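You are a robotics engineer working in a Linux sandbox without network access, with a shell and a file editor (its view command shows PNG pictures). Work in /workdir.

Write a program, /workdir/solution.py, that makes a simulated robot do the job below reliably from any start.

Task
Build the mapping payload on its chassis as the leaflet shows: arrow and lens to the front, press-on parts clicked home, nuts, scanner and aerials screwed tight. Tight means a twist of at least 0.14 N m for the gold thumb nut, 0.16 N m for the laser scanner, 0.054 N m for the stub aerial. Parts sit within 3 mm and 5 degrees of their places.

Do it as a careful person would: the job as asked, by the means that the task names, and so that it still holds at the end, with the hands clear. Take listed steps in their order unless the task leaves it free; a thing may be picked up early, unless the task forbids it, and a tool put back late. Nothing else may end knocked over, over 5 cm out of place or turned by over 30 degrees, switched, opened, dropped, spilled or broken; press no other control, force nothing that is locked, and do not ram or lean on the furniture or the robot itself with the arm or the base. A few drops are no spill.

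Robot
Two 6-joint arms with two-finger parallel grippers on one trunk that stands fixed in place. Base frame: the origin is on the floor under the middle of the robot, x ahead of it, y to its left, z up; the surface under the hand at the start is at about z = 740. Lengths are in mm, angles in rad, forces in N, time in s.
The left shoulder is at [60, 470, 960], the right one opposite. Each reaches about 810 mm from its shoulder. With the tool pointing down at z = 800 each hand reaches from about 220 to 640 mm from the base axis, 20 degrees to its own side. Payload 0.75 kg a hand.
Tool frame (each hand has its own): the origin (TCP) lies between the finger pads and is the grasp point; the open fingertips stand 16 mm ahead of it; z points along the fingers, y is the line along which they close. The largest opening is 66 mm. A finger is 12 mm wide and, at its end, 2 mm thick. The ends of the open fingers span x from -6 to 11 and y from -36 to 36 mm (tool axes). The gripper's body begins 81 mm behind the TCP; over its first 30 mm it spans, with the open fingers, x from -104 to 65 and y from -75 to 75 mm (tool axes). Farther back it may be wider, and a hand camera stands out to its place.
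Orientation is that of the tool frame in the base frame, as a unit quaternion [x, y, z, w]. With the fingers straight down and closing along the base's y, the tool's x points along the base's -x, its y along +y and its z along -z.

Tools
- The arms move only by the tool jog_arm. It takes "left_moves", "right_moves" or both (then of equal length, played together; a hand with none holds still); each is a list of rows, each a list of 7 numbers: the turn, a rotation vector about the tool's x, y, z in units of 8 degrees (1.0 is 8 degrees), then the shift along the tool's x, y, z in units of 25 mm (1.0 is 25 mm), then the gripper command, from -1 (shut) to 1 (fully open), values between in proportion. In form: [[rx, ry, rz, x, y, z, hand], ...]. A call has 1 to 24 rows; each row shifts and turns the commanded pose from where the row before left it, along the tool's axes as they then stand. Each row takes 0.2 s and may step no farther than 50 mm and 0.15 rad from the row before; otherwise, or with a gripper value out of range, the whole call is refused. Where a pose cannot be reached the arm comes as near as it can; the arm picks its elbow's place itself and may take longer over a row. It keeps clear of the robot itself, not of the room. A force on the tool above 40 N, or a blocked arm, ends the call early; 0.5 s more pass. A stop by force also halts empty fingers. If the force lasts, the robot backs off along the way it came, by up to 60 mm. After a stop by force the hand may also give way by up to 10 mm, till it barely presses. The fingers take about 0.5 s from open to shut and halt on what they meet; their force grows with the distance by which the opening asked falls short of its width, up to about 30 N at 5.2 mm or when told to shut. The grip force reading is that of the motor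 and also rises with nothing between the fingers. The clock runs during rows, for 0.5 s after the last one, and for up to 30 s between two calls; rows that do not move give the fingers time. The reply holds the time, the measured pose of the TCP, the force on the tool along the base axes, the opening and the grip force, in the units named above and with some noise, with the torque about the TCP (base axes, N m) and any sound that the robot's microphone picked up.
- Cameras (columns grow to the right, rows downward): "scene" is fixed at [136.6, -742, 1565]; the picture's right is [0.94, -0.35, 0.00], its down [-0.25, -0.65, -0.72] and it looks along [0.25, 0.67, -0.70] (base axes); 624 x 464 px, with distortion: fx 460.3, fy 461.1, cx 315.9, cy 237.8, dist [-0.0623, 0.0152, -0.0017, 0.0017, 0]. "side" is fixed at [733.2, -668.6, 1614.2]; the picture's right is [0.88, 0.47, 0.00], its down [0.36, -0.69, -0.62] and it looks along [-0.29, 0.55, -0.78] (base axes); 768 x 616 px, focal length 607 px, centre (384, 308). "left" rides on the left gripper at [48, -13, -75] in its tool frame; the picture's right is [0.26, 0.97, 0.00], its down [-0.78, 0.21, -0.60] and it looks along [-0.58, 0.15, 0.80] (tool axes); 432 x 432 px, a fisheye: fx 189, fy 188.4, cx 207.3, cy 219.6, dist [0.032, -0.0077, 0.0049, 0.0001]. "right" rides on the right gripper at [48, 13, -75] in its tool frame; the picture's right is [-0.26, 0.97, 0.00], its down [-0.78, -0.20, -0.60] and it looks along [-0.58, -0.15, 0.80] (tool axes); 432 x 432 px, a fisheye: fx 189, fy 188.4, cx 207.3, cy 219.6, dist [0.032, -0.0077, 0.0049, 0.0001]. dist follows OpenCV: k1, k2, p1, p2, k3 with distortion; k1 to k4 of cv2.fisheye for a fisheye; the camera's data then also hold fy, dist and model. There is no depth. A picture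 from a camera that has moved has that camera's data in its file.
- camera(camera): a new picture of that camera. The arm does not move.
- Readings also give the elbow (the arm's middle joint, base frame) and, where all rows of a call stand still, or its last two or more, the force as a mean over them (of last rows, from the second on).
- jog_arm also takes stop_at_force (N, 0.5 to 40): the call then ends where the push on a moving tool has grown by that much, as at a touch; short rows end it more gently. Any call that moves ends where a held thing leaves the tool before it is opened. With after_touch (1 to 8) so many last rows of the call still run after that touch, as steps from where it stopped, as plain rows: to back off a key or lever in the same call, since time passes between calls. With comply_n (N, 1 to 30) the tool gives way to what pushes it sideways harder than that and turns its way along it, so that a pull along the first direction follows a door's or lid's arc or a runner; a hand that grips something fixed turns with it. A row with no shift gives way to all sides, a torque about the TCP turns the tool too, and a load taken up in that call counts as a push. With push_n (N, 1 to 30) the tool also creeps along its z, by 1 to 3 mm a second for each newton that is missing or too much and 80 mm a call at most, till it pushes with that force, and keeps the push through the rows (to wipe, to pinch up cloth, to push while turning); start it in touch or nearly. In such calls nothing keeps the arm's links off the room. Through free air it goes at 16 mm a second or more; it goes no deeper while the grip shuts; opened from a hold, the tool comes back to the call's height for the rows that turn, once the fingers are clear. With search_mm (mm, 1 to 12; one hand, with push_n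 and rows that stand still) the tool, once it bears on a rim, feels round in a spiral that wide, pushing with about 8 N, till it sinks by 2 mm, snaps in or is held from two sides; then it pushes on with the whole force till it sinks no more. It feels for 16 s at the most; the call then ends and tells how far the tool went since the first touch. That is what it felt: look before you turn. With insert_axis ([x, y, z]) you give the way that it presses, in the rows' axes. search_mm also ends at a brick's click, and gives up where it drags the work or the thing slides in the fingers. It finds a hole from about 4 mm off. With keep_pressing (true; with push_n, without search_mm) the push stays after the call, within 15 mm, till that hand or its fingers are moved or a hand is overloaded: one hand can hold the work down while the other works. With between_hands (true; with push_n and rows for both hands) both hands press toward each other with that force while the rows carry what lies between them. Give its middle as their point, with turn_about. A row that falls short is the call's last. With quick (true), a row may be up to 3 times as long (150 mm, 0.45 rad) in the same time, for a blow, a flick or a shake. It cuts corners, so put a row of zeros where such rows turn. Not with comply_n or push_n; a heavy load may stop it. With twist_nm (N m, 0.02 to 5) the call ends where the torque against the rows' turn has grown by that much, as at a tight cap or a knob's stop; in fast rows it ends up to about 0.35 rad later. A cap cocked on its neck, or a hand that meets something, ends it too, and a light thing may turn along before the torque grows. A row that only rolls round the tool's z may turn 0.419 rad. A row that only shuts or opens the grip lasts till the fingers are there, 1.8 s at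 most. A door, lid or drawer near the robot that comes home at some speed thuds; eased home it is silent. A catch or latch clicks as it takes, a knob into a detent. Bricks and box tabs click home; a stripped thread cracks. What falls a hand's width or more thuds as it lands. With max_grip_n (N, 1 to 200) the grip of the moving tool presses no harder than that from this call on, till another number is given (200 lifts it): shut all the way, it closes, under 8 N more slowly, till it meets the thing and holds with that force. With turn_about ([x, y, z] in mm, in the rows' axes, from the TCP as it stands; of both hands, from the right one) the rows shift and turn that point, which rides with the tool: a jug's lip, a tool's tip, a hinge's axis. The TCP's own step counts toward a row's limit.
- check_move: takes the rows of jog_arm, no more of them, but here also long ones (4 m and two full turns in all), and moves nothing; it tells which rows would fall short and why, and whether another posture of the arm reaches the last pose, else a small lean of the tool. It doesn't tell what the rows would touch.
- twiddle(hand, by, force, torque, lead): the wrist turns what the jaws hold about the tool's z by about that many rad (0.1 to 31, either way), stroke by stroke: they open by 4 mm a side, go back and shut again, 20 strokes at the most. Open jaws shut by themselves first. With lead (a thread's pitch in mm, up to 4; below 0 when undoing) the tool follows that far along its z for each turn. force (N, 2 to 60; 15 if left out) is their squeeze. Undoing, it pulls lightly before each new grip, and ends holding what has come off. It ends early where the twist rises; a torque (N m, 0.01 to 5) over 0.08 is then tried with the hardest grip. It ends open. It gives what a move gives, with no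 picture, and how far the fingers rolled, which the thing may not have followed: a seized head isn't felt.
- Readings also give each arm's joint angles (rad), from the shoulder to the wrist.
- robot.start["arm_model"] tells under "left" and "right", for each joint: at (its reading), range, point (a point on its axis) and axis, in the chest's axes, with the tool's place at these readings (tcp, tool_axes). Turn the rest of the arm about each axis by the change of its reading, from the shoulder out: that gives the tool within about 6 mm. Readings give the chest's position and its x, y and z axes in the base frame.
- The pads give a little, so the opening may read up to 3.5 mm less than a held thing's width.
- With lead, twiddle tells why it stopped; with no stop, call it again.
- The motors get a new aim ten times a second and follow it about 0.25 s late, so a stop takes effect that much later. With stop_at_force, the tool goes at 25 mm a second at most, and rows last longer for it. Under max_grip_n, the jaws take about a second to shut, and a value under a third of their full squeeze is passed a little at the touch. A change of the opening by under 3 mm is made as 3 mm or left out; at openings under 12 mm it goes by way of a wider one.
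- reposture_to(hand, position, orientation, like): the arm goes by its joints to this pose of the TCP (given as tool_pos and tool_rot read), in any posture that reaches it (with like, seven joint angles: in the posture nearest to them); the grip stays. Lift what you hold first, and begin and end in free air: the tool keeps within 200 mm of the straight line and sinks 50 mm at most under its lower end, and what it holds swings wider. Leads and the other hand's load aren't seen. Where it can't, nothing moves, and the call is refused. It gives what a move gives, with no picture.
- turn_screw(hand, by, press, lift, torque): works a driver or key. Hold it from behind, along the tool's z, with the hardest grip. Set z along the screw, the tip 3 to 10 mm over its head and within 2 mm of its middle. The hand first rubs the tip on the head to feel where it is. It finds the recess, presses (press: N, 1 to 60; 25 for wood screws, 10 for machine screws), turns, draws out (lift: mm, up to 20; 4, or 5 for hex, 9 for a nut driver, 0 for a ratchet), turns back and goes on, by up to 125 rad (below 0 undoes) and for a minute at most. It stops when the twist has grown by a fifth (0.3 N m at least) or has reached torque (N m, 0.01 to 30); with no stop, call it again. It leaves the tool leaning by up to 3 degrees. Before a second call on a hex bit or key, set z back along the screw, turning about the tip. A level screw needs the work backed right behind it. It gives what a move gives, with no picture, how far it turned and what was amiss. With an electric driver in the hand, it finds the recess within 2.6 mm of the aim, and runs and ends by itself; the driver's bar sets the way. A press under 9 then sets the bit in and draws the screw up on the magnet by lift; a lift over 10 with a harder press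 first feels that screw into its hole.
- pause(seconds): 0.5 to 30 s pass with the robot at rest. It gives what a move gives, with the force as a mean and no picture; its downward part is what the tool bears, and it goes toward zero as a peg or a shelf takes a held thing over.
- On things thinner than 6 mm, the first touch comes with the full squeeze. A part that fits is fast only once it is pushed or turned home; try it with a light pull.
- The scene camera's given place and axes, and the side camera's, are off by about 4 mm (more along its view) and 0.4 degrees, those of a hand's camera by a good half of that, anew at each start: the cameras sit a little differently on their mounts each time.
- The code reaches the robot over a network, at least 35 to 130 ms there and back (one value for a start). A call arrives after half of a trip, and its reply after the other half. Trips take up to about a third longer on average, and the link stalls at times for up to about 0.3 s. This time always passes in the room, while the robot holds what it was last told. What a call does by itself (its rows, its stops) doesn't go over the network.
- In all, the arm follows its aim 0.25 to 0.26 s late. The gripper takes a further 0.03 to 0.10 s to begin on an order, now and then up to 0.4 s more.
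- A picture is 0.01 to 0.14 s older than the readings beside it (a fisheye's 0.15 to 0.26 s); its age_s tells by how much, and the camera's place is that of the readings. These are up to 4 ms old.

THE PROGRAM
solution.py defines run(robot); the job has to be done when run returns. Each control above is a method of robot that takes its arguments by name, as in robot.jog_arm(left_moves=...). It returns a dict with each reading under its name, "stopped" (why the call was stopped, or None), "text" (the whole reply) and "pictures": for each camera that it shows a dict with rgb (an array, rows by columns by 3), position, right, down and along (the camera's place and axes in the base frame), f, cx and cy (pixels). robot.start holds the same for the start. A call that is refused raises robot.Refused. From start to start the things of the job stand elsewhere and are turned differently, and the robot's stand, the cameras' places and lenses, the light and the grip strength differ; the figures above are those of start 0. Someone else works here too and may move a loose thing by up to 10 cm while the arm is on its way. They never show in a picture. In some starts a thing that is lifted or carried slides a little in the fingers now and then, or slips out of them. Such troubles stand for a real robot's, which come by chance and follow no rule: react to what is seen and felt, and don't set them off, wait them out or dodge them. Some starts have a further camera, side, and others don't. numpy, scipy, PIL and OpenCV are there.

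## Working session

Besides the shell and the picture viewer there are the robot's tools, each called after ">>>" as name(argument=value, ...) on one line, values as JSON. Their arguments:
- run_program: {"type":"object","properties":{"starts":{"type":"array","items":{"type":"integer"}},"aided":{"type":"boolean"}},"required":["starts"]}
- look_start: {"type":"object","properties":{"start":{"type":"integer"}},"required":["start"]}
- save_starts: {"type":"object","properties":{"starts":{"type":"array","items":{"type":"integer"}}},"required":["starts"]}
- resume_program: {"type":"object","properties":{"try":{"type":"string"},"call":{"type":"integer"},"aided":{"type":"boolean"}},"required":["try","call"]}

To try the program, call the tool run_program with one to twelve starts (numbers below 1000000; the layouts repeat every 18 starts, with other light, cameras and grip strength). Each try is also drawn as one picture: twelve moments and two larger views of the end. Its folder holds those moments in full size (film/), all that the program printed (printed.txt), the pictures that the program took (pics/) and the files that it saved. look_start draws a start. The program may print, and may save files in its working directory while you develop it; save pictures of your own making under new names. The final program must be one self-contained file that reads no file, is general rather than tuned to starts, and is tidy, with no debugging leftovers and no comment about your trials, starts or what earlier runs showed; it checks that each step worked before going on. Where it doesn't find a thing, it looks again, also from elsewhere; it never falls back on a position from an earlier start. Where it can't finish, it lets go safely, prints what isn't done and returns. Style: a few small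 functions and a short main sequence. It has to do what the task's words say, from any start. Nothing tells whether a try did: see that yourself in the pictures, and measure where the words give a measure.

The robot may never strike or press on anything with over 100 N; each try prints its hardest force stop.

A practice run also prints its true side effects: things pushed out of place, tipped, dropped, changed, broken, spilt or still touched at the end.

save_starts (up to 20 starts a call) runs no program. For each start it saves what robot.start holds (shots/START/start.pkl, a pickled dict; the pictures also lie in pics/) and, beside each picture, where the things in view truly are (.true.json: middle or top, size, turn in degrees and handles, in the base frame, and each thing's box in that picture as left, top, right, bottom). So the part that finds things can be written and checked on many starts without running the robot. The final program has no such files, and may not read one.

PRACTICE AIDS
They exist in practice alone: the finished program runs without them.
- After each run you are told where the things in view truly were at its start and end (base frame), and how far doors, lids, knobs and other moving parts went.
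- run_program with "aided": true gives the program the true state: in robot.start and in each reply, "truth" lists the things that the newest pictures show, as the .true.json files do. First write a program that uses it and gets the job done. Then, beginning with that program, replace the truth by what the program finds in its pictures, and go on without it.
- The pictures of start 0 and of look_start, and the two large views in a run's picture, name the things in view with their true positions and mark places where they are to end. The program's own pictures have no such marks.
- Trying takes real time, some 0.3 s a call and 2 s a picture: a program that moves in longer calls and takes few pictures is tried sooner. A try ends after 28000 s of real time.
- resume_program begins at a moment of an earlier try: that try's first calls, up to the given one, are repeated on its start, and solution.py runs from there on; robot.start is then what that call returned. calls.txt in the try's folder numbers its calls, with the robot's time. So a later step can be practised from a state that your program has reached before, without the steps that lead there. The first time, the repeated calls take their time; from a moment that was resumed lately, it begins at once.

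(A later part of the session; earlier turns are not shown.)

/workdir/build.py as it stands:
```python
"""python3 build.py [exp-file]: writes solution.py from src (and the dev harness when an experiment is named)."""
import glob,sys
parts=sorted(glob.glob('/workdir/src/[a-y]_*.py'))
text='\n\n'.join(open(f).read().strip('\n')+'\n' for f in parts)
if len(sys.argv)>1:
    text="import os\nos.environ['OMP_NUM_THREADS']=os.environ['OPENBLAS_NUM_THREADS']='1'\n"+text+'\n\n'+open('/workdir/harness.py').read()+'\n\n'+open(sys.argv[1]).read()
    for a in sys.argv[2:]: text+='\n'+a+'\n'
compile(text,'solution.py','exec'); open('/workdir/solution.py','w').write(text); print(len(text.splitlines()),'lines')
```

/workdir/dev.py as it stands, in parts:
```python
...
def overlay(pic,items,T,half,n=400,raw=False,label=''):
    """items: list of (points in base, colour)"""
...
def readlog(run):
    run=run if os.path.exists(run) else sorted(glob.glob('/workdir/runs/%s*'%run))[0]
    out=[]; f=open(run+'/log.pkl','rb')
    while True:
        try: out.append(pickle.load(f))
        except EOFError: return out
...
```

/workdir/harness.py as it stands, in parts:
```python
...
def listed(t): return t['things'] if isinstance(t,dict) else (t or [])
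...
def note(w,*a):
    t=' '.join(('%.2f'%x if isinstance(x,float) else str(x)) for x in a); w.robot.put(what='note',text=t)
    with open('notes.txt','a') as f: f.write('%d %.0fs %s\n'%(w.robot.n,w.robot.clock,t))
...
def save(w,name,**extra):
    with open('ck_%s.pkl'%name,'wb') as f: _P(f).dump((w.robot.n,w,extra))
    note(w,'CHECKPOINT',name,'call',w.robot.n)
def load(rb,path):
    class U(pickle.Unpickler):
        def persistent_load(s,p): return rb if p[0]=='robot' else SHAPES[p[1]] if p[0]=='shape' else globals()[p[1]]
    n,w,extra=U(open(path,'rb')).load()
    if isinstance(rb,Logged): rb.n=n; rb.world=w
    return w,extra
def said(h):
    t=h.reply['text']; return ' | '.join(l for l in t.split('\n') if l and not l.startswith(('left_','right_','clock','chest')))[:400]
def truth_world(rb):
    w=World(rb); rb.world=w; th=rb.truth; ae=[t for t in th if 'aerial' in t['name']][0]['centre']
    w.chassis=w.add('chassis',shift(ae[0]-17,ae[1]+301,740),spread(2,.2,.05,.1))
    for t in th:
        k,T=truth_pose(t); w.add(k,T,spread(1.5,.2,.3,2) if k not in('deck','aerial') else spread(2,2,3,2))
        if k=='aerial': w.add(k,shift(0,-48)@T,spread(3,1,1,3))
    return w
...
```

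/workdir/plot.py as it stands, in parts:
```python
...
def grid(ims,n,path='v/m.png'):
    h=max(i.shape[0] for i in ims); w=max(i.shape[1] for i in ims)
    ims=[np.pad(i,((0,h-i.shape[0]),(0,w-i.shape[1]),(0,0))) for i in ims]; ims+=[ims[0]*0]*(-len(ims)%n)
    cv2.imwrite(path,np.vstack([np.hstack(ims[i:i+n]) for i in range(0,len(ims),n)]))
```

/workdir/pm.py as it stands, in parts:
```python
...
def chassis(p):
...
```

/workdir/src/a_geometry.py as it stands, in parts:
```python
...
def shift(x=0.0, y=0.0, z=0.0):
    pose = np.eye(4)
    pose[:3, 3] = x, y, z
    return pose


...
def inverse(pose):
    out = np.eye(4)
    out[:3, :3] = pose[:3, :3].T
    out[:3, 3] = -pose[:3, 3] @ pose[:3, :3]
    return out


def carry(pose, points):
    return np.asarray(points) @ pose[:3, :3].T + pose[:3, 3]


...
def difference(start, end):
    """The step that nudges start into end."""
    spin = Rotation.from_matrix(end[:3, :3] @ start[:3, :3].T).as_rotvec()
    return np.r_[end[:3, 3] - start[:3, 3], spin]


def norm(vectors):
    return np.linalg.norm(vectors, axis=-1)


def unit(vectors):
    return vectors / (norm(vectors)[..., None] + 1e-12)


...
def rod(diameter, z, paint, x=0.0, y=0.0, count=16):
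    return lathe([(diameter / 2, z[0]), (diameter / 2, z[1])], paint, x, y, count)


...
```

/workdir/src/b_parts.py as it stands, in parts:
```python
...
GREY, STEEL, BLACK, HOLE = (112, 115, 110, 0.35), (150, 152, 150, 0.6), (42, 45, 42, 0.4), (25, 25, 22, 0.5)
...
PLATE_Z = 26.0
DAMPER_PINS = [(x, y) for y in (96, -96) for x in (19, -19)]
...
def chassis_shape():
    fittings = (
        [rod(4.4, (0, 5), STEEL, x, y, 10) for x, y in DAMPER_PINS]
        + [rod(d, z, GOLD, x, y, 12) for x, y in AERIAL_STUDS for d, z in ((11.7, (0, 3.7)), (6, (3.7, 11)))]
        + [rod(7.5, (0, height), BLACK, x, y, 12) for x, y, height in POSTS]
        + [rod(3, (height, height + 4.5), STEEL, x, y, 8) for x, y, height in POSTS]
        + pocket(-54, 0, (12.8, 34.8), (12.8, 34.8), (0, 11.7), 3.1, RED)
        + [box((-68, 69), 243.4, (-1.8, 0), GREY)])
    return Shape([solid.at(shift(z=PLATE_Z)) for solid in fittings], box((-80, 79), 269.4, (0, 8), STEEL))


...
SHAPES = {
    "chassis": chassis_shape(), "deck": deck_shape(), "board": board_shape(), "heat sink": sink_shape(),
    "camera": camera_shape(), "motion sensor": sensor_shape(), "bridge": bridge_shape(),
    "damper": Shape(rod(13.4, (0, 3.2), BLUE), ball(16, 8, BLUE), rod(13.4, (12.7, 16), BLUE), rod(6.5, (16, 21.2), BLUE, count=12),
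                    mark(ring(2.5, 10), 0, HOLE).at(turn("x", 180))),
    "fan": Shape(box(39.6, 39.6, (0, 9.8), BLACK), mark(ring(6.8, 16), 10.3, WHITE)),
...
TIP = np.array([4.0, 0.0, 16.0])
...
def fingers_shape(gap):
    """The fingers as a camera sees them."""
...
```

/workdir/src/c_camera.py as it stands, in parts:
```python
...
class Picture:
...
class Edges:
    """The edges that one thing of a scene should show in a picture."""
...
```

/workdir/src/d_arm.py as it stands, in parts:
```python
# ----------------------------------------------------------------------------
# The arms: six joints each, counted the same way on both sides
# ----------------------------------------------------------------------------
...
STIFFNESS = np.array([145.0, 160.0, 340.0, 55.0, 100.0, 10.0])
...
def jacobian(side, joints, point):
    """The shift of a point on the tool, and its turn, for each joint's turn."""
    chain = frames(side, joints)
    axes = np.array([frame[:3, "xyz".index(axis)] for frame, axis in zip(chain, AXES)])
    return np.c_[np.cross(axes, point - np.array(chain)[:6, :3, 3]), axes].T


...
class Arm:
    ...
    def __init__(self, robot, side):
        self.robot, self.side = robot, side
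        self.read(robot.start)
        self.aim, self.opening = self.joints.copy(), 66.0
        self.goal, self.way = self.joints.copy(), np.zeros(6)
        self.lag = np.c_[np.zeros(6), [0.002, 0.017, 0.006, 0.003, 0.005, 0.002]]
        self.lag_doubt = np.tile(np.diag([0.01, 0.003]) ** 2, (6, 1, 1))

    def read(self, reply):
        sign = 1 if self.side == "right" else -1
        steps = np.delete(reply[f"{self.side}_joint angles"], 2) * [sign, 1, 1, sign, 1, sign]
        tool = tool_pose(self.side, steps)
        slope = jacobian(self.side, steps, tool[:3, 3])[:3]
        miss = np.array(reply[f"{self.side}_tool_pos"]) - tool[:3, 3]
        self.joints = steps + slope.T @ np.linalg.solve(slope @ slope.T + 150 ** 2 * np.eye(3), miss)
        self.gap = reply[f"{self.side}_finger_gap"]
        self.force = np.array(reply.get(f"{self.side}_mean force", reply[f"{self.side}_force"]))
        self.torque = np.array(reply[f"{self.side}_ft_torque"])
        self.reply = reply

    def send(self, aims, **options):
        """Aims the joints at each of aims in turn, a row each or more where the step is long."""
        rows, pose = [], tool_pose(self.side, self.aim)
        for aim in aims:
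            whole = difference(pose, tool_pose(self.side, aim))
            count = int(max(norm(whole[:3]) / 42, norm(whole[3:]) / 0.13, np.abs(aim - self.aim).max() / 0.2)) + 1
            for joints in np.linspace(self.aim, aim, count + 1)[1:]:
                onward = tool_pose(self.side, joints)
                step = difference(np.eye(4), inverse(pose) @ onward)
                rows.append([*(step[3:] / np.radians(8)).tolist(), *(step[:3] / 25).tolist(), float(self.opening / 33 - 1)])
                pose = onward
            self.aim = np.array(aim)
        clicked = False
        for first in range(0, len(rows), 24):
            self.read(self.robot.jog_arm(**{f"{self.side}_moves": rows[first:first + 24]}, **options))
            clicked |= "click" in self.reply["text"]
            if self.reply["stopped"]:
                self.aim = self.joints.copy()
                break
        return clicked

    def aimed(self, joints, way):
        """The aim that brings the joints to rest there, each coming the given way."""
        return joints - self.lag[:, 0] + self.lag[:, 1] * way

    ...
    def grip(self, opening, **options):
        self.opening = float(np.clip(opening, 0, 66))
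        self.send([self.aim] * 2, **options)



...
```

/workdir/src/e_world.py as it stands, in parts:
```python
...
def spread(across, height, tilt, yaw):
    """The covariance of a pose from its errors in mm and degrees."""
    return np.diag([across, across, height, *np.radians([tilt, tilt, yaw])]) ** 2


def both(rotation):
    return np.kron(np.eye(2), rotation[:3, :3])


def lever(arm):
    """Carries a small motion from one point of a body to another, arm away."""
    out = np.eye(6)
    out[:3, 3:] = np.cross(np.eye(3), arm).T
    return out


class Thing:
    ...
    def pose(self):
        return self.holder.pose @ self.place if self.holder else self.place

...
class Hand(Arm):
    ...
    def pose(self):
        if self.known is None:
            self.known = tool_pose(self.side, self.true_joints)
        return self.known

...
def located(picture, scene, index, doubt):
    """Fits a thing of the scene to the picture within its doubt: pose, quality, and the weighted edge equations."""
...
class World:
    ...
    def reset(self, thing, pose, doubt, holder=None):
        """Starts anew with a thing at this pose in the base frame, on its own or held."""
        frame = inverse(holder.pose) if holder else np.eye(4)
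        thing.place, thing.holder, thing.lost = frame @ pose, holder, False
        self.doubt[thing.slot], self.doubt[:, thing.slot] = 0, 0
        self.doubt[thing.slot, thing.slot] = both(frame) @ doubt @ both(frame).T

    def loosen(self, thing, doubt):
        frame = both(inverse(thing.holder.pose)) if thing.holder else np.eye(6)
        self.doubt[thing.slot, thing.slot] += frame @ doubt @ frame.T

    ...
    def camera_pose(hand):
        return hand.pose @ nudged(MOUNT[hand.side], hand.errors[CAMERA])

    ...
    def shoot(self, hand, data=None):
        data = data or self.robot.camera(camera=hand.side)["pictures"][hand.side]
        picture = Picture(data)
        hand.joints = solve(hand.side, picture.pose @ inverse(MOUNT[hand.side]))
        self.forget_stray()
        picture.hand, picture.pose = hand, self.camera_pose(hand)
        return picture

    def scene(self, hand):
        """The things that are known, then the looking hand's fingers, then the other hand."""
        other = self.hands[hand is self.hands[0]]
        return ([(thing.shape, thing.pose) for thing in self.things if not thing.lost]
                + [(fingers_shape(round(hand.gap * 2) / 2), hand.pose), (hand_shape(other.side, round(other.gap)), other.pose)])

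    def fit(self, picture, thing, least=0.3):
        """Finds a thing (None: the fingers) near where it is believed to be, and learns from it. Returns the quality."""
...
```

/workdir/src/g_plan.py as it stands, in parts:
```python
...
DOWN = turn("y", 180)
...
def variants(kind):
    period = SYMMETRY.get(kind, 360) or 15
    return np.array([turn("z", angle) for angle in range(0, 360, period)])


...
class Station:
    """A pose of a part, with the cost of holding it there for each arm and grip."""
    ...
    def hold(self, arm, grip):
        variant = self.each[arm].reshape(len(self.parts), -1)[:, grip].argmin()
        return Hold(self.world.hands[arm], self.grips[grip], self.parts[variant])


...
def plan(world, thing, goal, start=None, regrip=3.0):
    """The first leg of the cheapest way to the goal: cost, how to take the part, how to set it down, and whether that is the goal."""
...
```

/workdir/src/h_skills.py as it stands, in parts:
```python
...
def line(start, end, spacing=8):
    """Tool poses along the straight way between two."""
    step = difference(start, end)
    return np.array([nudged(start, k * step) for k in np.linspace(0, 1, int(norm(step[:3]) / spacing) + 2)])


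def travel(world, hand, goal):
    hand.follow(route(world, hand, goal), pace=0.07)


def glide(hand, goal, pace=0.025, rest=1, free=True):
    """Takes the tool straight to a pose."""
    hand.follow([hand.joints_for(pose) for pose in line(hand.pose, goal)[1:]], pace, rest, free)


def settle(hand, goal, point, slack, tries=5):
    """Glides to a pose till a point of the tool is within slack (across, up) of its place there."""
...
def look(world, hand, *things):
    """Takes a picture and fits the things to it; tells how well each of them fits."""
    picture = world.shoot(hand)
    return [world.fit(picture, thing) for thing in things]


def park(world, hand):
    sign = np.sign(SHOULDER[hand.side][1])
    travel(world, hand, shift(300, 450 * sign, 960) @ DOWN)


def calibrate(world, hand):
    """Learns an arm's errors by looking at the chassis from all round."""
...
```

View /workdir/v/m.png

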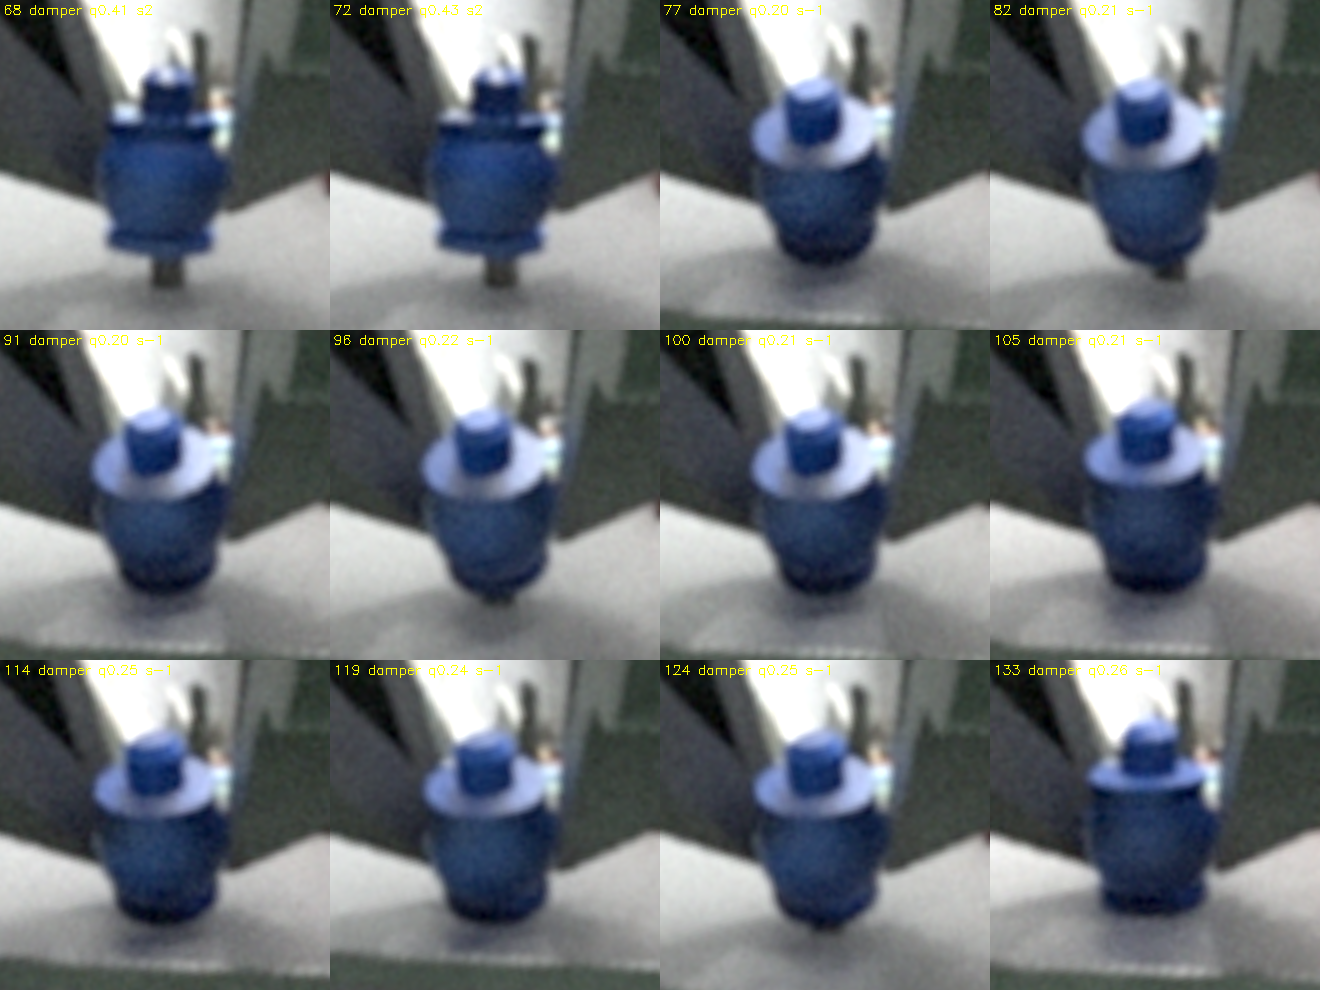

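```bash
cd /workdir; python3 - <<'EOF'
from dev import *
th=json.load(open(glob.glob('shots/6/pics/*scene.true.json')[0])); print({t['name']:t['size'] for t in listed(th)})
log=readlog('010'); ims=[]
for i,r in enumerate(log):
    if r['what']=='fit' and r['side']=='left' and r['kind']!='fingers':
        c=[x for x in log[:i] if x['what']=='camera'][-1]; pic=Picture(c['reply']['pictures']['left']); pic.pose=r['cam']
        sc=[(SHAPES[k],p) for k,p in r['things']]+[(fingers_shape(round(r['gap']+2)),r['tool'])]
        f=located(pic,sc,r['index'],spread(2,2,2,2)); d=difference(r['after'],f[0]); s=unit(carry(r['after'],sc[r['index']][0].centre)-r['cam'][:3,3])
        print(r['n'],r['kind'],'q%.2f s%.0f'%(r['q'],r['surprise']),r['after'][:3,3],'free fit',d*[1,1,1,57,57,57],'depth %.1f'%(d[:3]@s))
        if r['n'] in (60,) and r['kind']=='chassis':
            e=Edges(pic,sc,0,900); P=carry(r['after'],e.points)
            ims+=[overlay(pic,[(P,(0,255,0))],carry(r['after'],p),hf,440) for p,hf in (((-19,96,30),14),((19,96,30),14),((-56,112,40),30),((58,62,30),14),((-54,0,30),30),((0,130,10),100))]
grid(ims,3)
EOF
```

```text
{'sensor deck': [212.0, 58.0, 63.0], 'red heat sink': [62.0, 46.0, 18.0], 'orange motion sensor': [20.0, 22.0, 20.0], 'blue bridge': [132.0, 48.0, 54.0], 'blue damper': [16.0, 16.0, 22.0], 'computer board': [70.0, 45.0, 17.0], 'small fan': [40.0, 40.0, 12.0], 'white camera': [22.0, 40.0, 30.0], 'gold thumb nut': [20.0, 20.0, 13.0], 'laser scanner': [56.0, 56.0, 52.0], 'red data drive': [34.0, 12.0, 44.0], 'stub aerial': [14.0, 14.0, 78.0]}
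6 chassis q0.55 s20 [453.91  -0.99 740.  ] free fit [-0.31 -0.89  0.26  0.29 -0.75 -0.08] depth 0.1
8 chassis q0.60 s5 [453.68  -1.27 740.01] free fit [-0.27  0.01  0.32  0.13  0.18  0.02] depth -0.4
11 chassis q0.56 s4 [453.22  -1.54 740.  ] free fit [ 0.09 -0.01 -0.05  0.11 -0.3   0.02] depth 0.1
13 chassis q0.51 s7 [453.68  -3.12 740.01] free fit [ 0.08  0.05 -0.24  0.24 -0.33  0.11] depth 0.1
16 chassis q0.53 s2 [453.42  -3.4  740.01] free fit [ 0.03 -0.02 -0.13 -0.02 -0.55 -0.  ] depth 0.1
18 chassis q0.55 s3 [452.89  -3.63 740.  ] free fit [ 0.21 -0.17 -0.4  -0.1  -0.46  0.03] depth 0.5
21 chassis q0.56 s1 [452.82  -3.54 740.  ] free fit [ 0.1  -0.16 -0.15 -0.14 -0.09 -0.02] depth 0.2
44 damper q0.72 s6 [304.76 122.54 748.  ] free fit [-0.08 -0.1   0.32 -0.14  0.    0.03] depth -0.3
46 damper q0.72 s1 [304.74 122.35 748.  ] free fit [-0.09 -0.1   0.61 -0.19 -0.09  0.09] depth -0.6
52 damper q0.67 s1 [304.77 122.34 748.01] free fit [-0.1  -0.11  0.77 -0.42 -0.08  0.16] depth -0.8
55 damper q0.42 s3 [298.93 126.51 766.18] free fit [ 0.2   0.36 -0.79 -0.05 -0.01 -0.2 ] depth 0.8
58 damper q0.41 s1 [433.92  90.06 803.48] free fit [-0.07  1.13  0.18 -0.44 -1.16  0.04] depth -1.1
58 chassis q0.48 s6 [453.31  -3.21 740.02] free fit [ 0.15  0.21 -0.12  0.15 -0.1   0.13] depth -0.2
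60 damper q0.41 s2 [431.92  91.56 776.58] free fit [ 0.43  1.03 -0.01  0.38 -1.27 -0.08] depth -1.0
60 chassis q0.46 s3 [453.29  -3.31 740.03] free fit [ 0.44  0.31 -0.26  0.15 -0.08  0.3 ] depth -0.2
62 damper q0.38 s2 [434.06  91.73 772.04] free fit [ 0.36  1.34  0.12 -0.09 -1.33 -0.03] depth -1.3
62 chassis q0.40 s9 [453.46  -3.42 740.02] free fit [ 1.27  1.19 -1.02  0.31 -0.29  0.37] depth -0.9
64 chassis q0.46 s2 [453.38  -3.54 740.02] free fit [ 0.38  0.03 -0.02  0.01 -0.12  0.24] depth 0.0
64 damper q0.33 s4 [437.54  98.04 765.61] free fit [ 0.04  2.06  0.51  0.13 -0.9   0.07] depth -2.1
67 chassis q0.49 s1 [453.34  -3.63 740.02] free fit [ 0.12  0.18  0.1  -0.   -0.08  0.12] depth -0.2
67 damper q0.49 s6 [438.81  98.8  765.46] free fit [-0.5   2.33  0.62 -0.18  0.34  0.12] depth -2.5
```

View /workdir/v/m.png

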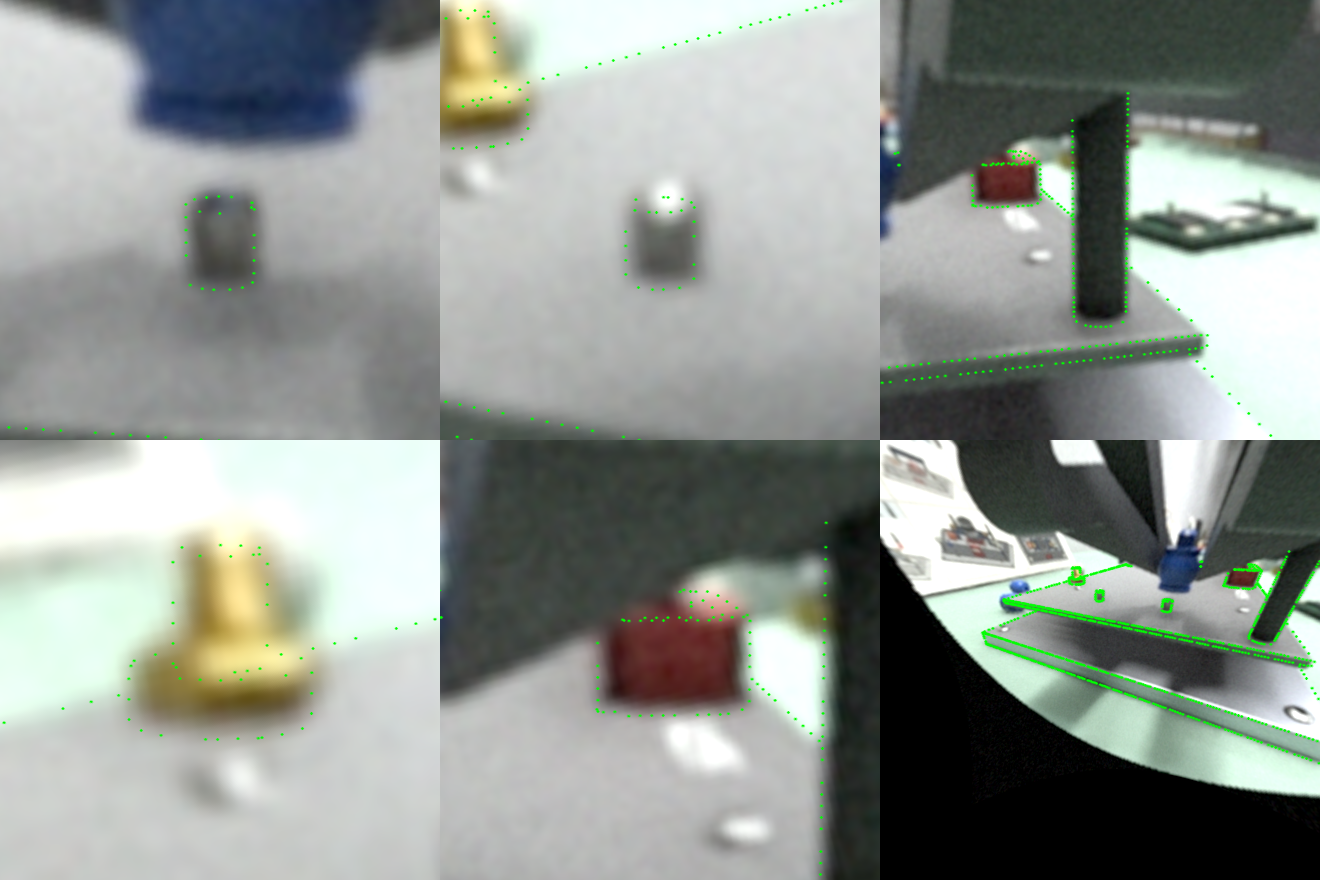

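```bash
cd /workdir; python3 - <<'EOF'
from dev import *
log=readlog('010'); w,ex=load(None,'runs/010_start6/ck_cal.pkl')
T0={t:t.pose.copy() for t in w.things}
for r in log:
    if r['what']=='camera' and r['n']<42:
        side=r['args']['camera']; h=w.hands[side=='right']; pic=w.shoot(h,r['reply']['pictures'][side]); w.fit(pic,w.chassis)
        for t in w.things[1:]:
            if norm(t.centre-pic.pose[:3,3])<260: w.loosen(t,spread(1,0.01,0.01,0.5)); w.fit(pic,t)
print(w.chassis.pose[:3,3])
for t in w.things[1:]: print(t.kind,T0[t][:2,3],difference(T0[t],t.pose)[[0,1,5]]*[1,1,57],np.sqrt(w.doubt[t.slot,t.slot][0,0]).round(1))
ims=[]
for n in (52,55,62,67):
    r=[r for r in log if r['what']=='camera' and r['n']==n][0]; im=r['reply']['pictures']['left']['rgb'][110:190,167:247]; ims.append(cv2.resize(im[...,::-1],None,fx=4,fy=4,interpolation=cv2.INTER_CUBIC))
grid(ims,4)
EOF
```

```text
[453.74  -1.67 739.92]
deck [616. 322.] [0. 0. 0.] 2.2
heat sink [341. 262.] [0. 0. 0.] 2.3
motion sensor [434. 271.] [0. 0. 0.] 2.3
bridge [ 615. -339.] [0. 0. 0.] 1.5
damper [306.63 124.57] [ 0.47 -2.07  0.29] 1.7
damper [426.53 415.47] [0. 0. 0.] 1.5
damper [575.41  85.84] [-1.46 -1.42  0.26] 1.0
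damper [598.53  39.53] [0. 0. 0.] 1.5
board [308. -38.] [-0.54 -1.75 -0.57] 0.8
fan [228. 120.] [0. 0. 0.] 2.3
camera [ 528.68 -315.71] [0. 0. 0.] 1.8
nut [ 421. -224.] [-0.3  -1.53 -0.06] 1.4
nut [ 324. -261.] [0. 0. 0.] 2.3
scanner [ 317. -329.] [0. 0. 0.] 2.1
drive [ 255.22 -416.55] [0. 0. 0.] 1.5
aerial [ 472. -301.] [-1.02 -0.1  -0.  ] 2.4
aerial [ 472. -349.] [0. 0. 0.] 3.3
```

View /workdir/v/m.png

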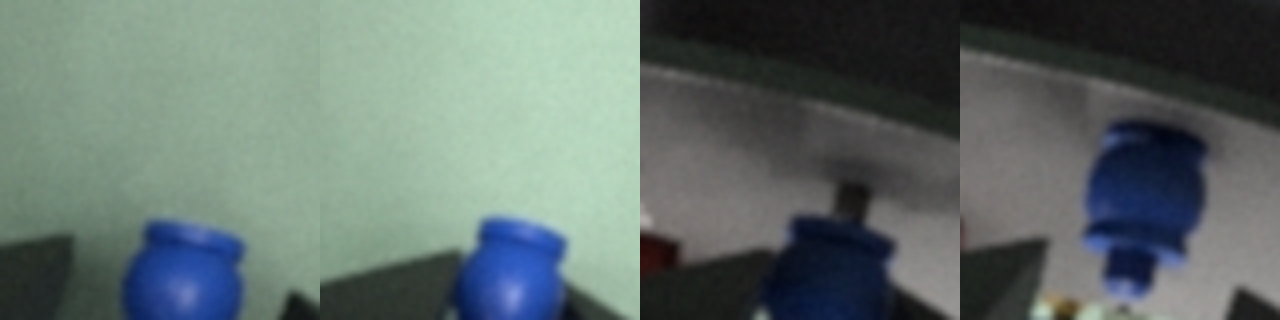

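```bash
cd /workdir; python3 - <<'EOF'
from dev import *
log=readlog('010')
print([(r['n'],r['reply']['left_finger_gap'],r['reply']['left_finger_force']) for r in log if r['what']=='jog_arm' and r['n']>50])
ims=[]
for n in (46,52,55,58,60,62,64,67):
    r=[r for r in log if r['what']=='camera' and r['n']==n][0]; im=r['reply']['pictures']['left']['rgb'][150:230,172:252]; im=(255*(im/255.)**.6).astype(np.uint8); ims.append(cv2.resize(im[...,::-1],None,fx=4,fy=4,interpolation=cv2.INTER_CUBIC))
grid(ims,4)
EOF
```

```text
[(51, 29.9, 0.1), (53, 11.9, 33.1), (54, 11.6, 32.8), (56, 11.6, 32.6), (57, 11.6, 33.1), (59, 13.9, 33.1), (61, 14.3, 32.4), (63, 13.9, 33.3), (65, 26.5, 1.9), (66, 26.2, 0.0)]
```

View /workdir/v/m.png

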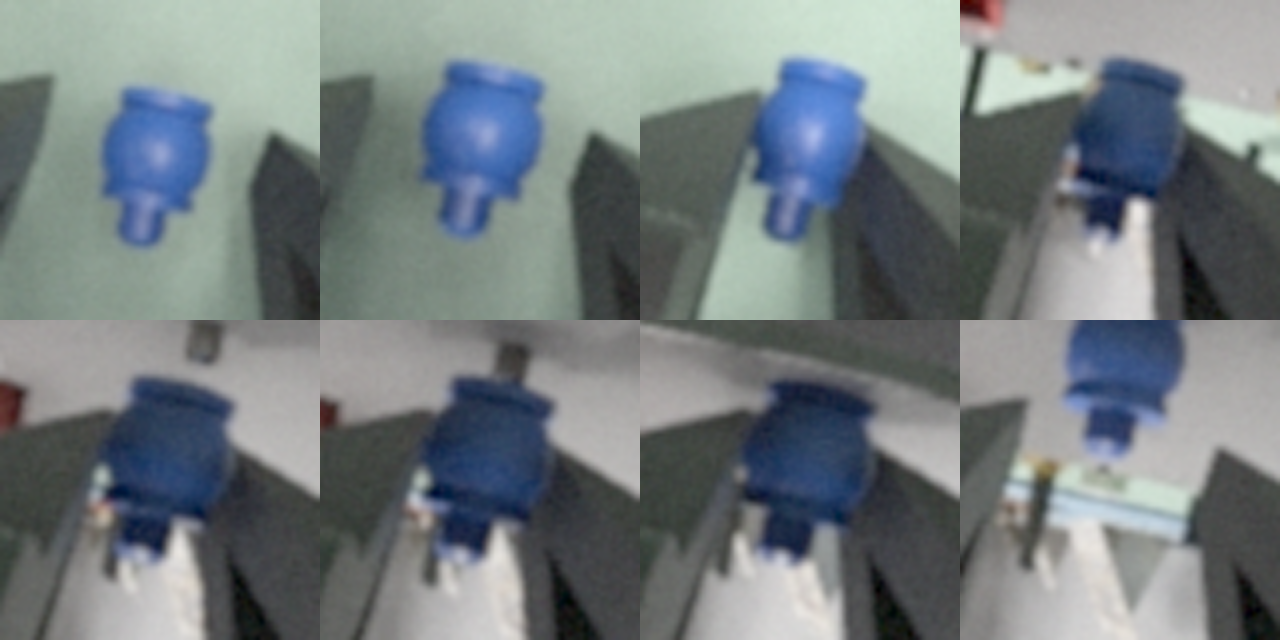

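```bash
cd /workdir; cat > e2.py <<'EOF'
def experiment(rb):
    w,ex=load(rb,'/workdir/runs/010_start6/ck_over.pkl'); var=ex['var']; h=w.hands[0]; x=h.load
    goal=lambda z,dx=0,dy=0: shift(dx,dy,z)@w.chassis.pose@var@inverse(x.place)
    at=lambda: difference(w.chassis.pose@var,x.pose)*[1,1,1,57,57,57]
    glide(h,goal(14)); glide(h,goal(10)); best=[]
    for d in [(dx,dy) for dy in np.arange(-2,-9,-.7) for dx in (0.5,1.3,2.1)]:
        glide(h,goal(16,*d)); glide(h,goal(9,*d)); a=at(); glide(h,goal(3.5,*d),rest=3,free=False); note(w,'try',np.array(d),a[:3],'->',at()[:3],h.force,said(h)[70:]); best.append((at()[2],*at()[:2]))
    d=min(best)[1:]
    for k in range(4):
        glide(h,goal(16,*d)); glide(h,goal(9,*d)); a=at(); glide(h,goal(3.5,*d),rest=3,free=False); note(w,'try',np.array(d),a[:3],'->',at()[:3],h.force,said(h)[70:])
        if at()[2]<min(best)[0]+.5: break
    base=h.aim.copy(); J=jacobian(h.side,h.true_joints,x.pose[:3,3])[:3]*1e-3; look(w,h,x)
    for F in (2,4,6,9,12,15,18,22):
        q1=base+J.T@[0,0,-F]/STIFFNESS
        c=h.send(list(np.linspace(h.aim,q1,3)[1:])+[q1]*3); note(w,F,at(),h.force,said(h)[70:])
        if F in (6,18) or c: look(w,h,x)
        if c: break
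    h.send([base]*2); h.grip(30); glide(h,shift(z=30)@h.pose)
EOF
python3 build.py e2.py
```

```text
1293 lines
```

>>> resume_program(try="runs/010_start6", call=62)

```text
start 6: the program ran to its end; ended at 293 s after 109 calls; force stops 0; side effects: none; picture: runs/017_start6/film.png
truly, at the start (base frame, mm): sensor deck middle [616.0, 322.0, 771.0], turned 89.0 degrees; red heat sink middle [341.0, 262.0, 749.0], turned 42.0 degrees; orange motion sensor middle [434.0, 271.0, 750.0], turned 25.0 degrees; blue bridge middle [615.0, -339.0, 767.0], turned 81.0 degrees; blue damper middle [307.0, 114.0, 748.0], turned 92.0 degrees; blue damper middle [428.0, 405.0, 748.0], turned 98.0 degrees; blue damper middle [565.0, 84.0, 748.0], turned 10.0 degrees; blue damper middle [609.0, 41.0, 748.0], turned -172.0 degrees; computer board middle [308.0, -38.0, 748.0], turned 19.0 degrees; small fan middle [228.0, 120.0, 746.0], turned -96.0 degrees; white camera middle [513.0, -322.0, 751.0], turned -97.0 degrees; gold thumb nut middle [421.0, -224.0, 746.0], turned 168.0 degrees; gold thumb nut middle [324.0, -261.0, 746.0], turned -121.0 degrees; laser scanner middle [317.0, -329.0, 766.0], turned -58.0 degrees; red data drive middle [238.0, -430.0, 746.0], turned -52.0 degrees; stub aerial middle [472.0, -301.0, 787.0], turned -90.0 degrees
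truly, at the end (base frame, mm): sensor deck middle [616.0, 322.0, 771.0], turned 89.0 degrees; red heat sink middle [341.0, 262.0, 749.0], turned 42.0 degrees; blue bridge middle [615.0, -339.0, 767.0], turned 81.0 degrees; blue damper middle [436.0, 96.0, 777.0], turned 47.0 degrees; blue damper middle [428.0, 405.0, 748.0], turned 98.0 degrees; blue damper middle [565.0, 84.0, 748.0], turned 10.0 degrees; blue damper middle [609.0, 41.0, 748.0], turned -172.0 degrees; computer board middle [308.0, -38.0, 748.0], turned 19.0 degrees; small fan middle [228.0, 120.0, 746.0], turned -96.0 degrees; white camera middle [513.0, -322.0, 751.0], turned -97.0 degrees; gold thumb nut middle [421.0, -224.0, 746.0], turned 168.0 degrees; gold thumb nut middle [324.0, -261.0, 746.0], turned -121.0 degrees; laser scanner middle [317.0, -329.0, 766.0], turned -58.0 degrees; red data drive middle [238.0, -430.0, 746.0], turned -52.0 degrees; stub aerial middle [472.0, -301.0, 787.0], turned -90.0 degrees; marker ball middle [481.0, -443.0, 751.0], turned -142.0 degrees
```

```bash
cd /workdir; cat runs/017_start6/notes.txt | cut -d' ' -f1,3-
```

```text
67 try [ 0.5 -2. ] [ 0.85 -2.11  9.44] -> [ 0.32 -2.49  5.56] [-7.56  5.2   7.17] 
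70 try [ 1.3 -2. ] [-0.24 -2.1   9.05] -> [ 1.31 -3.21  5.37] [-9.78  5.95  8.84] 
73 try [ 2.1 -2. ] [ 1.07 -1.53  7.03] -> [ 2.47 -2.53  5.78] [-7.2   5.17  6.74] 
76 try [ 0.5 -2.7] [-0.1  -3.33  8.93] -> [ 0.39 -3.57  4.64] [-7.51  3.55  6.05] 
79 try [ 1.3 -2.7] [ 0.41 -3.71  9.4 ] -> [ 0.5  -4.12  4.45] [-8.2   3.98  5.69] 
82 try [ 2.1 -2.7] [ 2.86 -2.21  8.5 ] -> [ 2.04 -2.57  5.83] [1.91 0.02 5.14] 
85 try [ 0.5 -3.4] [ 0.14 -2.96  8.16] -> [ 0.64 -3.79  5.01] [-7.06  4.63  4.77] 
88 try [ 1.3 -3.4] [ 0.83 -4.35  9.19] -> [-0.04 -3.84  4.39] [ 0.84 -0.65  3.61] 
91 try [ 2.1 -3.4] [ 1.01 -3.51  7.8 ] -> [ 1.25 -4.23  5.  ] [-8.22  3.95  5.95] 
94 try [ 0.5 -4.1] [ 0.22 -3.8   9.03] -> [ 0.61 -4.34  4.7 ] [-7.17  4.58  5.69] 
97 try [ 1.3 -4.1] [ 0.74 -3.85  8.45] -> [ 1.2  -4.57  5.12] [-8.09  4.72  5.67] 
100 try [ 2.1 -4.1] [ 4.14 -3.67  9.54] -> [ 3.36 -4.01  5.72] [-6.44  5.21  5.91] 
103 try [ 0.5 -4.8] [-0.35 -4.99  8.66] -> [-0.09 -4.78  3.52] [-6.83  3.74  3.88] 
106 try [ 1.3 -4.8] [ 1.92 -5.02  8.57] -> [ 2.26 -5.03  5.72] [0.84 0.74 5.19] 
109 try [ 2.1 -4.8] [ 2.1  -5.13  9.67] -> [ 2.79 -5.39  5.8 ] [-8.    5.4   6.27] 
112 try [ 0.5 -5.5] [-0.1  -5.95  8.53] -> [ 0.02 -5.66  4.54] [-8.25  5.32  6.49] 
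115 try [ 1.3 -5.5] [ 1.27 -4.93  9.49] -> [ 2.07 -6.02  5.7 ] [-7.32  5.02  6.23] 
118 try [ 2.1 -5.5] [ 2.71 -5.09  7.98] -> [ 3.38 -5.96  5.73] [-6.87  5.53  6.24] 
121 try [ 0.5 -6.2] [-0.59 -6.58  8.74] -> [ 0.38 -7.72  5.81] [-8.08  5.44  7.37] 
124 try [ 1.3 -6.2] [ 1.97 -6.17  8.05] -> [ 1.3  -6.71  5.51] [0.81 0.87 4.78] 
127 try [ 2.1 -6.2] [ 1.46 -6.33  9.54] -> [ 2.23 -7.12  5.62] [-8.29  5.33  7.23] 
130 try [ 0.5 -6.9] [-0.31 -6.38  9.01] -> [ 0.93 -7.32  5.57] [-8.56  5.58  7.04] 
133 try [ 1.3 -6.9] [ 0.11 -6.49  8.06] -> [ 1.31 -7.78  5.55] [-8.67  6.01  8.28] 
136 try [ 2.1 -6.9] [ 2.5  -6.98  9.73] -> [ 2.48 -7.3   5.69] [-7.36  5.73  7.  ] 
139 try [ 0.5 -7.6] [-1.35 -7.64  8.51] -> [ 0.18 -8.4   5.58] [-8.02  5.    8.  ] 
142 try [ 1.3 -7.6] [ 0.14 -7.01  8.43] -> [ 1.97 -8.56  5.75] [-7.47  6.14  7.2 ] 
145 try [ 2.1 -7.6] [ 1.87 -7.07  7.99] -> [ 2.82 -8.55  5.73] [-7.89  5.92  7.09] 
148 try [ 0.5 -8.3] [ 0.02 -7.68  8.37] -> [ 1.21 -8.51  5.61] [-8.26  5.02  7.08] 
151 try [ 1.3 -8.3] [ 1.41 -8.76  8.69] -> [ 1.3  -8.41  5.44] [0.22 0.01 5.89] 
154 try [ 2.1 -8.3] [ 2.07 -8.5   8.69] -> [ 2.48 -8.87  5.66] [-6.61  4.13  5.74] 
157 try [-0.09 -4.78] [ 0.36 -4.16  9.37] -> [-0.25 -5.21  3.12] [-6.55  4.54  4.34] 
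159 2 [-0.43 -4.58  1.09  0.13  0.17 -0.03] [-6.14  4.6   4.41] 
160 4 [ 0.   -5.06  0.81  0.12 -0.02 -0.02] [-2.77  3.91  6.96] 
161 6 [ 0.2  -5.11  0.65  0.09  0.03  0.09] [-3.47  5.51 10.66] 
163 9 [ 0.46 -4.93  0.4  -0.02 -0.19  0.29] [-4.02  6.32 15.3 ] 
164 12 [ 0.24 -4.74 -0.45  0.02  0.2   0.44] [-4.74  5.81 19.62] d: snap
165 15 [ 0.19 -4.77 -0.43 -0.   -0.09  0.29] [-2.58  4.46 22.43] 
166 18 [ 0.26 -4.82 -0.52 -0.08 -0.25  0.27] [-3.28  5.29 27.22] 
168 22 [ 0.33 -4.76 -0.57 -0.1  -0.1   0.42] [-4.81  5.85 32.19] 
```

```bash
cd /workdir; python3 - <<'EOF'
from dev import *
print([r['reply']['text'][-260:] for r in readlog('017') if r['n']==164 and r['what']=='jog_arm'], [k for r in readlog('017') if r['n']==164 and r['what']=='jog_arm' for k in r['reply']])
s=open('src/b_parts.py').read()
s=s.replace('rod(4.4, (0, 5), STEEL, x, y, 10)','rod(4.4, (0, 5.8), STEEL, x, y, 10)').replace('243.4, (-1.8, 0), GREY','243.4, (-3.5, 0), GREY')
open('src/b_parts.py','w').write(s)
s=open('src/d_arm.py').read()
s=s.replace('''        clicked = False
''','').replace('''            clicked |= "click" in self.reply["text"]
''','').replace('''        return clicked
''','')
s=s.replace('''        self.reply = reply
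''','''        self.reply = reply
        self.sounds += [line for line in reply["text"].splitlines() if line.startswith("sound")]
''').replace('''        self.robot, self.side = robot, side
''','''        self.robot, self.side, self.sounds = robot, side, []
''')
open('src/d_arm.py','w').write(s)
s=open('src/e_world.py').read()
s=s.replace('''    def loosen(self''','''    def attach(self, thing, base, seat, doubt):
        """Fixes a thing at its seat on another, so that what is seen of one tells of both."""
        self.reset(thing, base.pose @ seat, doubt)
        link = lever(thing.pose[:3, 3] - base.pose[:3, 3])
        shared = link @ self.doubt[base.slot]
        self.doubt[thing.slot] += shared
        self.doubt[:, thing.slot] += shared.T
        self.doubt[thing.slot, thing.slot] += shared[:, base.slot] @ link.T

    def loosen(self''')
open('src/e_world.py','w').write(s)
s=open('src/h_skills.py').read()
a=s.index('# ----------------------------------------------------------------------------\n# Taking parts')
s=s[:a].rstrip()+'\n'
s=s.replace('''    travel(world, hand, shift(300, 450 * sign, 960) @ DOWN)
''','''    spot = shift(300, 450 * sign, 960) @ DOWN
    if norm(hand.pose[:3, 3] - spot[:3, 3]) > 40:
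        travel(world, hand, spot)
''')
open('src/h_skills.py','w').write(s)
EOF
cat > src/i_handle.py <<'EOF'
# ----------------------------------------------------------------------------
# Taking parts up, setting them down and pressing them home
# ----------------------------------------------------------------------------

def other(world, hand):
    return world.hands[hand is world.hands[0]]


def take(world, thing, hold):
    """Grips a part and lifts it; tells whether it is in the hand."""
    hand, grip = hold.hand, hold.grip
    park(world, other(world, hand))
    thing.place = thing.place @ min(variants(thing.kind), key=lambda v: norm(difference(thing.pose @ v, hold.part)[3:]))
    hand.opening = min(grip.width + 14, 66)
    travel(world, hand, shift(z=35) @ thing.pose @ grip.pose)
    look(world, hand, thing)
    glide(hand, shift(z=12) @ thing.pose @ grip.pose)
    look(world, hand, thing)
    miss = settle(hand, thing.pose @ grip.pose, TIP, (1.2, 0.8))
    look(world, hand, thing)
    hand.grip(0)
    note(world, "take", thing.kind, hand.side, "miss", miss, "gap", hand.gap, "of", grip.width)
    centred = inverse(hand.pose) @ thing.pose
    centred[1, 3] -= carry(centred @ grip.pose, TIP)[1]
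    world.reset(thing, hand.pose @ centred, spread(0.8, 0.8, 3, 3), hand)
    hand.load = thing
    glide(hand, shift(z=25) @ hand.pose)
    before = thing.place
    note(world, "held", look(world, hand, thing)[0], difference(before, thing.place) * [1, 1, 1, 57, 57, 57], "gap", hand.gap)
    return True


def bear(hand, point, force, rest=2):
    """Pushes straight down on a point of the base frame, from where the joints were last led."""
    torques = jacobian(hand.side, hand.true_joints, point)[2] * -force / 1000
    aim = hand.aimed(hand.goal, hand.way) + torques / STIFFNESS
    hand.send([*np.linspace(hand.aim, aim, 3)[1:], *[aim] * rest])


def relax(hand):
    """Takes the push off, and leaves the tool where it is."""
    hand.goal, hand.way = hand.joints.copy(), np.zeros(6)
    hand.send(np.linspace(hand.aim, hand.aimed(hand.goal, hand.way), 3)[1:])


def let_go(world, hand, slack=8):
    thing = hand.load
    relax(hand)
    hand.grip(hand.gap + 2 + slack)
    world.reset(thing, thing.pose, spread(1.5, 1.5, 2, 3))
    hand.load = None
    glide(hand, shift(z=30) @ hand.pose)


def set_down(world, thing, hold):
    """Puts the held part on the table."""
    hand = hold.hand
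    travel(world, hand, shift(z=20) @ hold.part @ inverse(thing.place))
    look(world, hand, thing)
    glide(hand, shift(z=6) @ hold.part @ inverse(thing.place))
    glide(hand, shift(z=-1) @ hold.part @ inverse(thing.place), free=False)
    bear(hand, thing.centre, 1.5)
    note(world, "set down", difference(hold.part, thing.pose) * [1, 1, 1, 57, 57, 57])
    where = thing.pose[:2, 3] - hold.part[:2, 3]
    let_go(world, hand, 12)
    world.reset(thing, shift(*where) @ hold.part, spread(2, 0.2, 0.3, 4))
    note(world, "lies", look(world, hand, thing)[0])


def probes(doubt):
    """Spots to try for a hole, the likeliest first."""
    spots = np.array([(2.2 * (i + j % 2 / 2), 1.9 * j) for i in range(-4, 5) for j in range(-4, 5)])
    return spots[np.argsort(((spots @ np.linalg.inv(doubt)) * spots).sum(1))]


def seek(world, thing, base, seat, rim, tries=12):
    """Lowers the held part at one spot after another till it sinks below the rim of its mate."""
    hand = thing.holder

    def over(height, spot=(0, 0)):
        return shift(*spot, height) @ base.pose @ seat @ inverse(thing.place)

    def off():
        return difference(base.pose @ seat, thing.pose) * [1, 1, 1, 57, 57, 57]

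    travel(world, hand, over(rim + 25))
    world.loosen(thing, spread(1.5, 1.5, 2, 2))
    for height in (rim + 10, rim + 5):
        before = thing.place
        note(world, "look", *look(world, hand, thing, base), difference(before, thing.place) * [1, 1, 1, 57, 57, 57], "gap", hand.gap)
        glide(hand, over(height))
    look(world, hand, thing, base)
    sight = unit(thing.centre - world.camera_pose(hand)[:3, 3])[:2]
    for spot in probes(np.eye(2) + 6 * np.outer(sight, sight))[:tries]:
        settle(hand, over(rim + 3, spot), thing.place[:3, 3], (0.8, 1.5), 3)
        glide(hand, over(rim - 1.5, spot), rest=0, free=False)
        bear(hand, thing.pose[:3, 3], 4)
        note(world, "probe", spot, off(), hand.force)
        if off()[2] < rim - 2.2:
            return True
        look(world, hand, thing)
        glide(hand, over(rim + 8, spot), free=False)
    return False


def press(world, thing, base, seat, most=24):
    """Follows the held part down into its mate and pushes till it snaps."""
    hand = thing.holder

    def off():
        return difference(base.pose @ seat, thing.pose) * [1, 1, 1, 57, 57, 57]

    hand.sounds.clear()
    while off()[2] > 3:
        height = off()[2]
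        glide(hand, shift(*off()[:2], max(height - 5, 1)) @ base.pose @ seat @ inverse(thing.place), rest=0, free=False)
        bear(hand, thing.pose[:3, 3], 3)
        note(world, "sink", off(), hand.force)
        if off()[2] > height - 1:
            break
    hand.goal = hand.joints.copy()
    for force in range(6, most + 1, 3):
        bear(hand, thing.pose[:3, 3], force)
        note(world, "press", force, off(), hand.force, hand.sounds, hand.reply["stopped"] or "")
        if hand.sounds or hand.reply["stopped"]:
            break
    look(world, hand, thing, base)
    return bool(hand.sounds)
EOF
cat > e4.py <<'EOF'
JOB=[('damper','chassis',shift(x,y,PLATE_Z),6) for x,y in DAMPER_PINS]+[('deck','chassis',shift(z=PLATE_Z+16),5.5),('board','deck',shift(z=3),4.6),('heat sink','board',shift(z=9.3),6.7),('fan','heat sink',shift(z=13.3),4),
 ('camera','deck',shift(0,-78,3),4.5),('motion sensor','deck',shift(0,79,3),4.5),('bridge','deck',shift(z=3),58.6)]
def build(w,i,kind,base,seat,rim):
    base=[t for t in w.things if t.kind==base][0]
    x=min([t for t in w.things if t.kind==kind and not t.built],key=lambda t:norm(t.centre-(base.pose@seat)[:3,3]))
    for leg in range(4):
        c,a,b,done=plan(w,x,Station(w,x,base.pose@seat,8)); h=a.hand
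        note(w,'PLAN',kind,c,h.side,done,(a.part@a.grip.pose)[:3,2],(b.part@b.grip.pose)[:3,2],(b.part@b.grip.pose)[:3,0])
        if not np.isfinite(c): return False
        take(w,x,a)
        if done: break
        set_down(w,x,b)
    var=inverse(base.pose)@b.part
    save(w,'held%d'%i,var=var)
    if not seek(w,x,base,var,rim): return False
    ok=press(w,x,base,var); let_go(w,h); w.attach(x,base,var,spread(.5,.7,.5,.5)); x.built=True
    note(w,'built',ok,*look(w,h,base,x),difference(base.pose@var,x.pose)*[1,1,1,57,57,57])
    return ok
def experiment(rb):
    if CK: w,ex=load(rb,CK)
    else:
        w=truth_world(rb)
        for h in w.hands: park(w,h)
        for h in w.hands:
            calibrate(w,h); park(w,h); note(w,h.side,h.errors[:6]*1e3,h.errors[18:21])
    for i,j in enumerate(JOB):
        if i<FIRST: continue
        save(w,'step%d'%i)
        if not build(w,i,*j) or i==LAST: break
    save(w,'end')
    for h in w.hands:
        if not h.load: park(w,h)
CK=None; FIRST=0; LAST=99
EOF
python3 build.py e4.py
```

```text
[", -0.361, 0.0, 2.246, 0.061, 1.21, 0.112]\nright_elbow: [10.0, -473.2, 1262.0]\nleft joints allow a turn about the tool's z of: [0.698, -5.411]\nchest position: [-0.3, -0.2, 960.1]\nchest axes: [[1.0, 0.0, 0.0003], [0.0, 1.0, 0.0], [-0.0003, 0.0, 1.0]]\nheard: snap"] ['stopped', 'text', 'clock', 'left_tool_pos', 'left_tool_rot', 'left_force', 'left_mean force', 'left_ft_torque', 'left_finger_gap', 'left_finger_force', 'left_joint angles', 'left_elbow', 'right_tool_pos', 'right_tool_rot', 'right_force', 'right_mean force', 'right_ft_torque', 'right_finger_gap', 'right_finger_force', 'right_joint angles', 'right_elbow', "left joints allow a turn about the tool's z of", 'chest position', 'chest axes', 'heard']
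1421 lines
```

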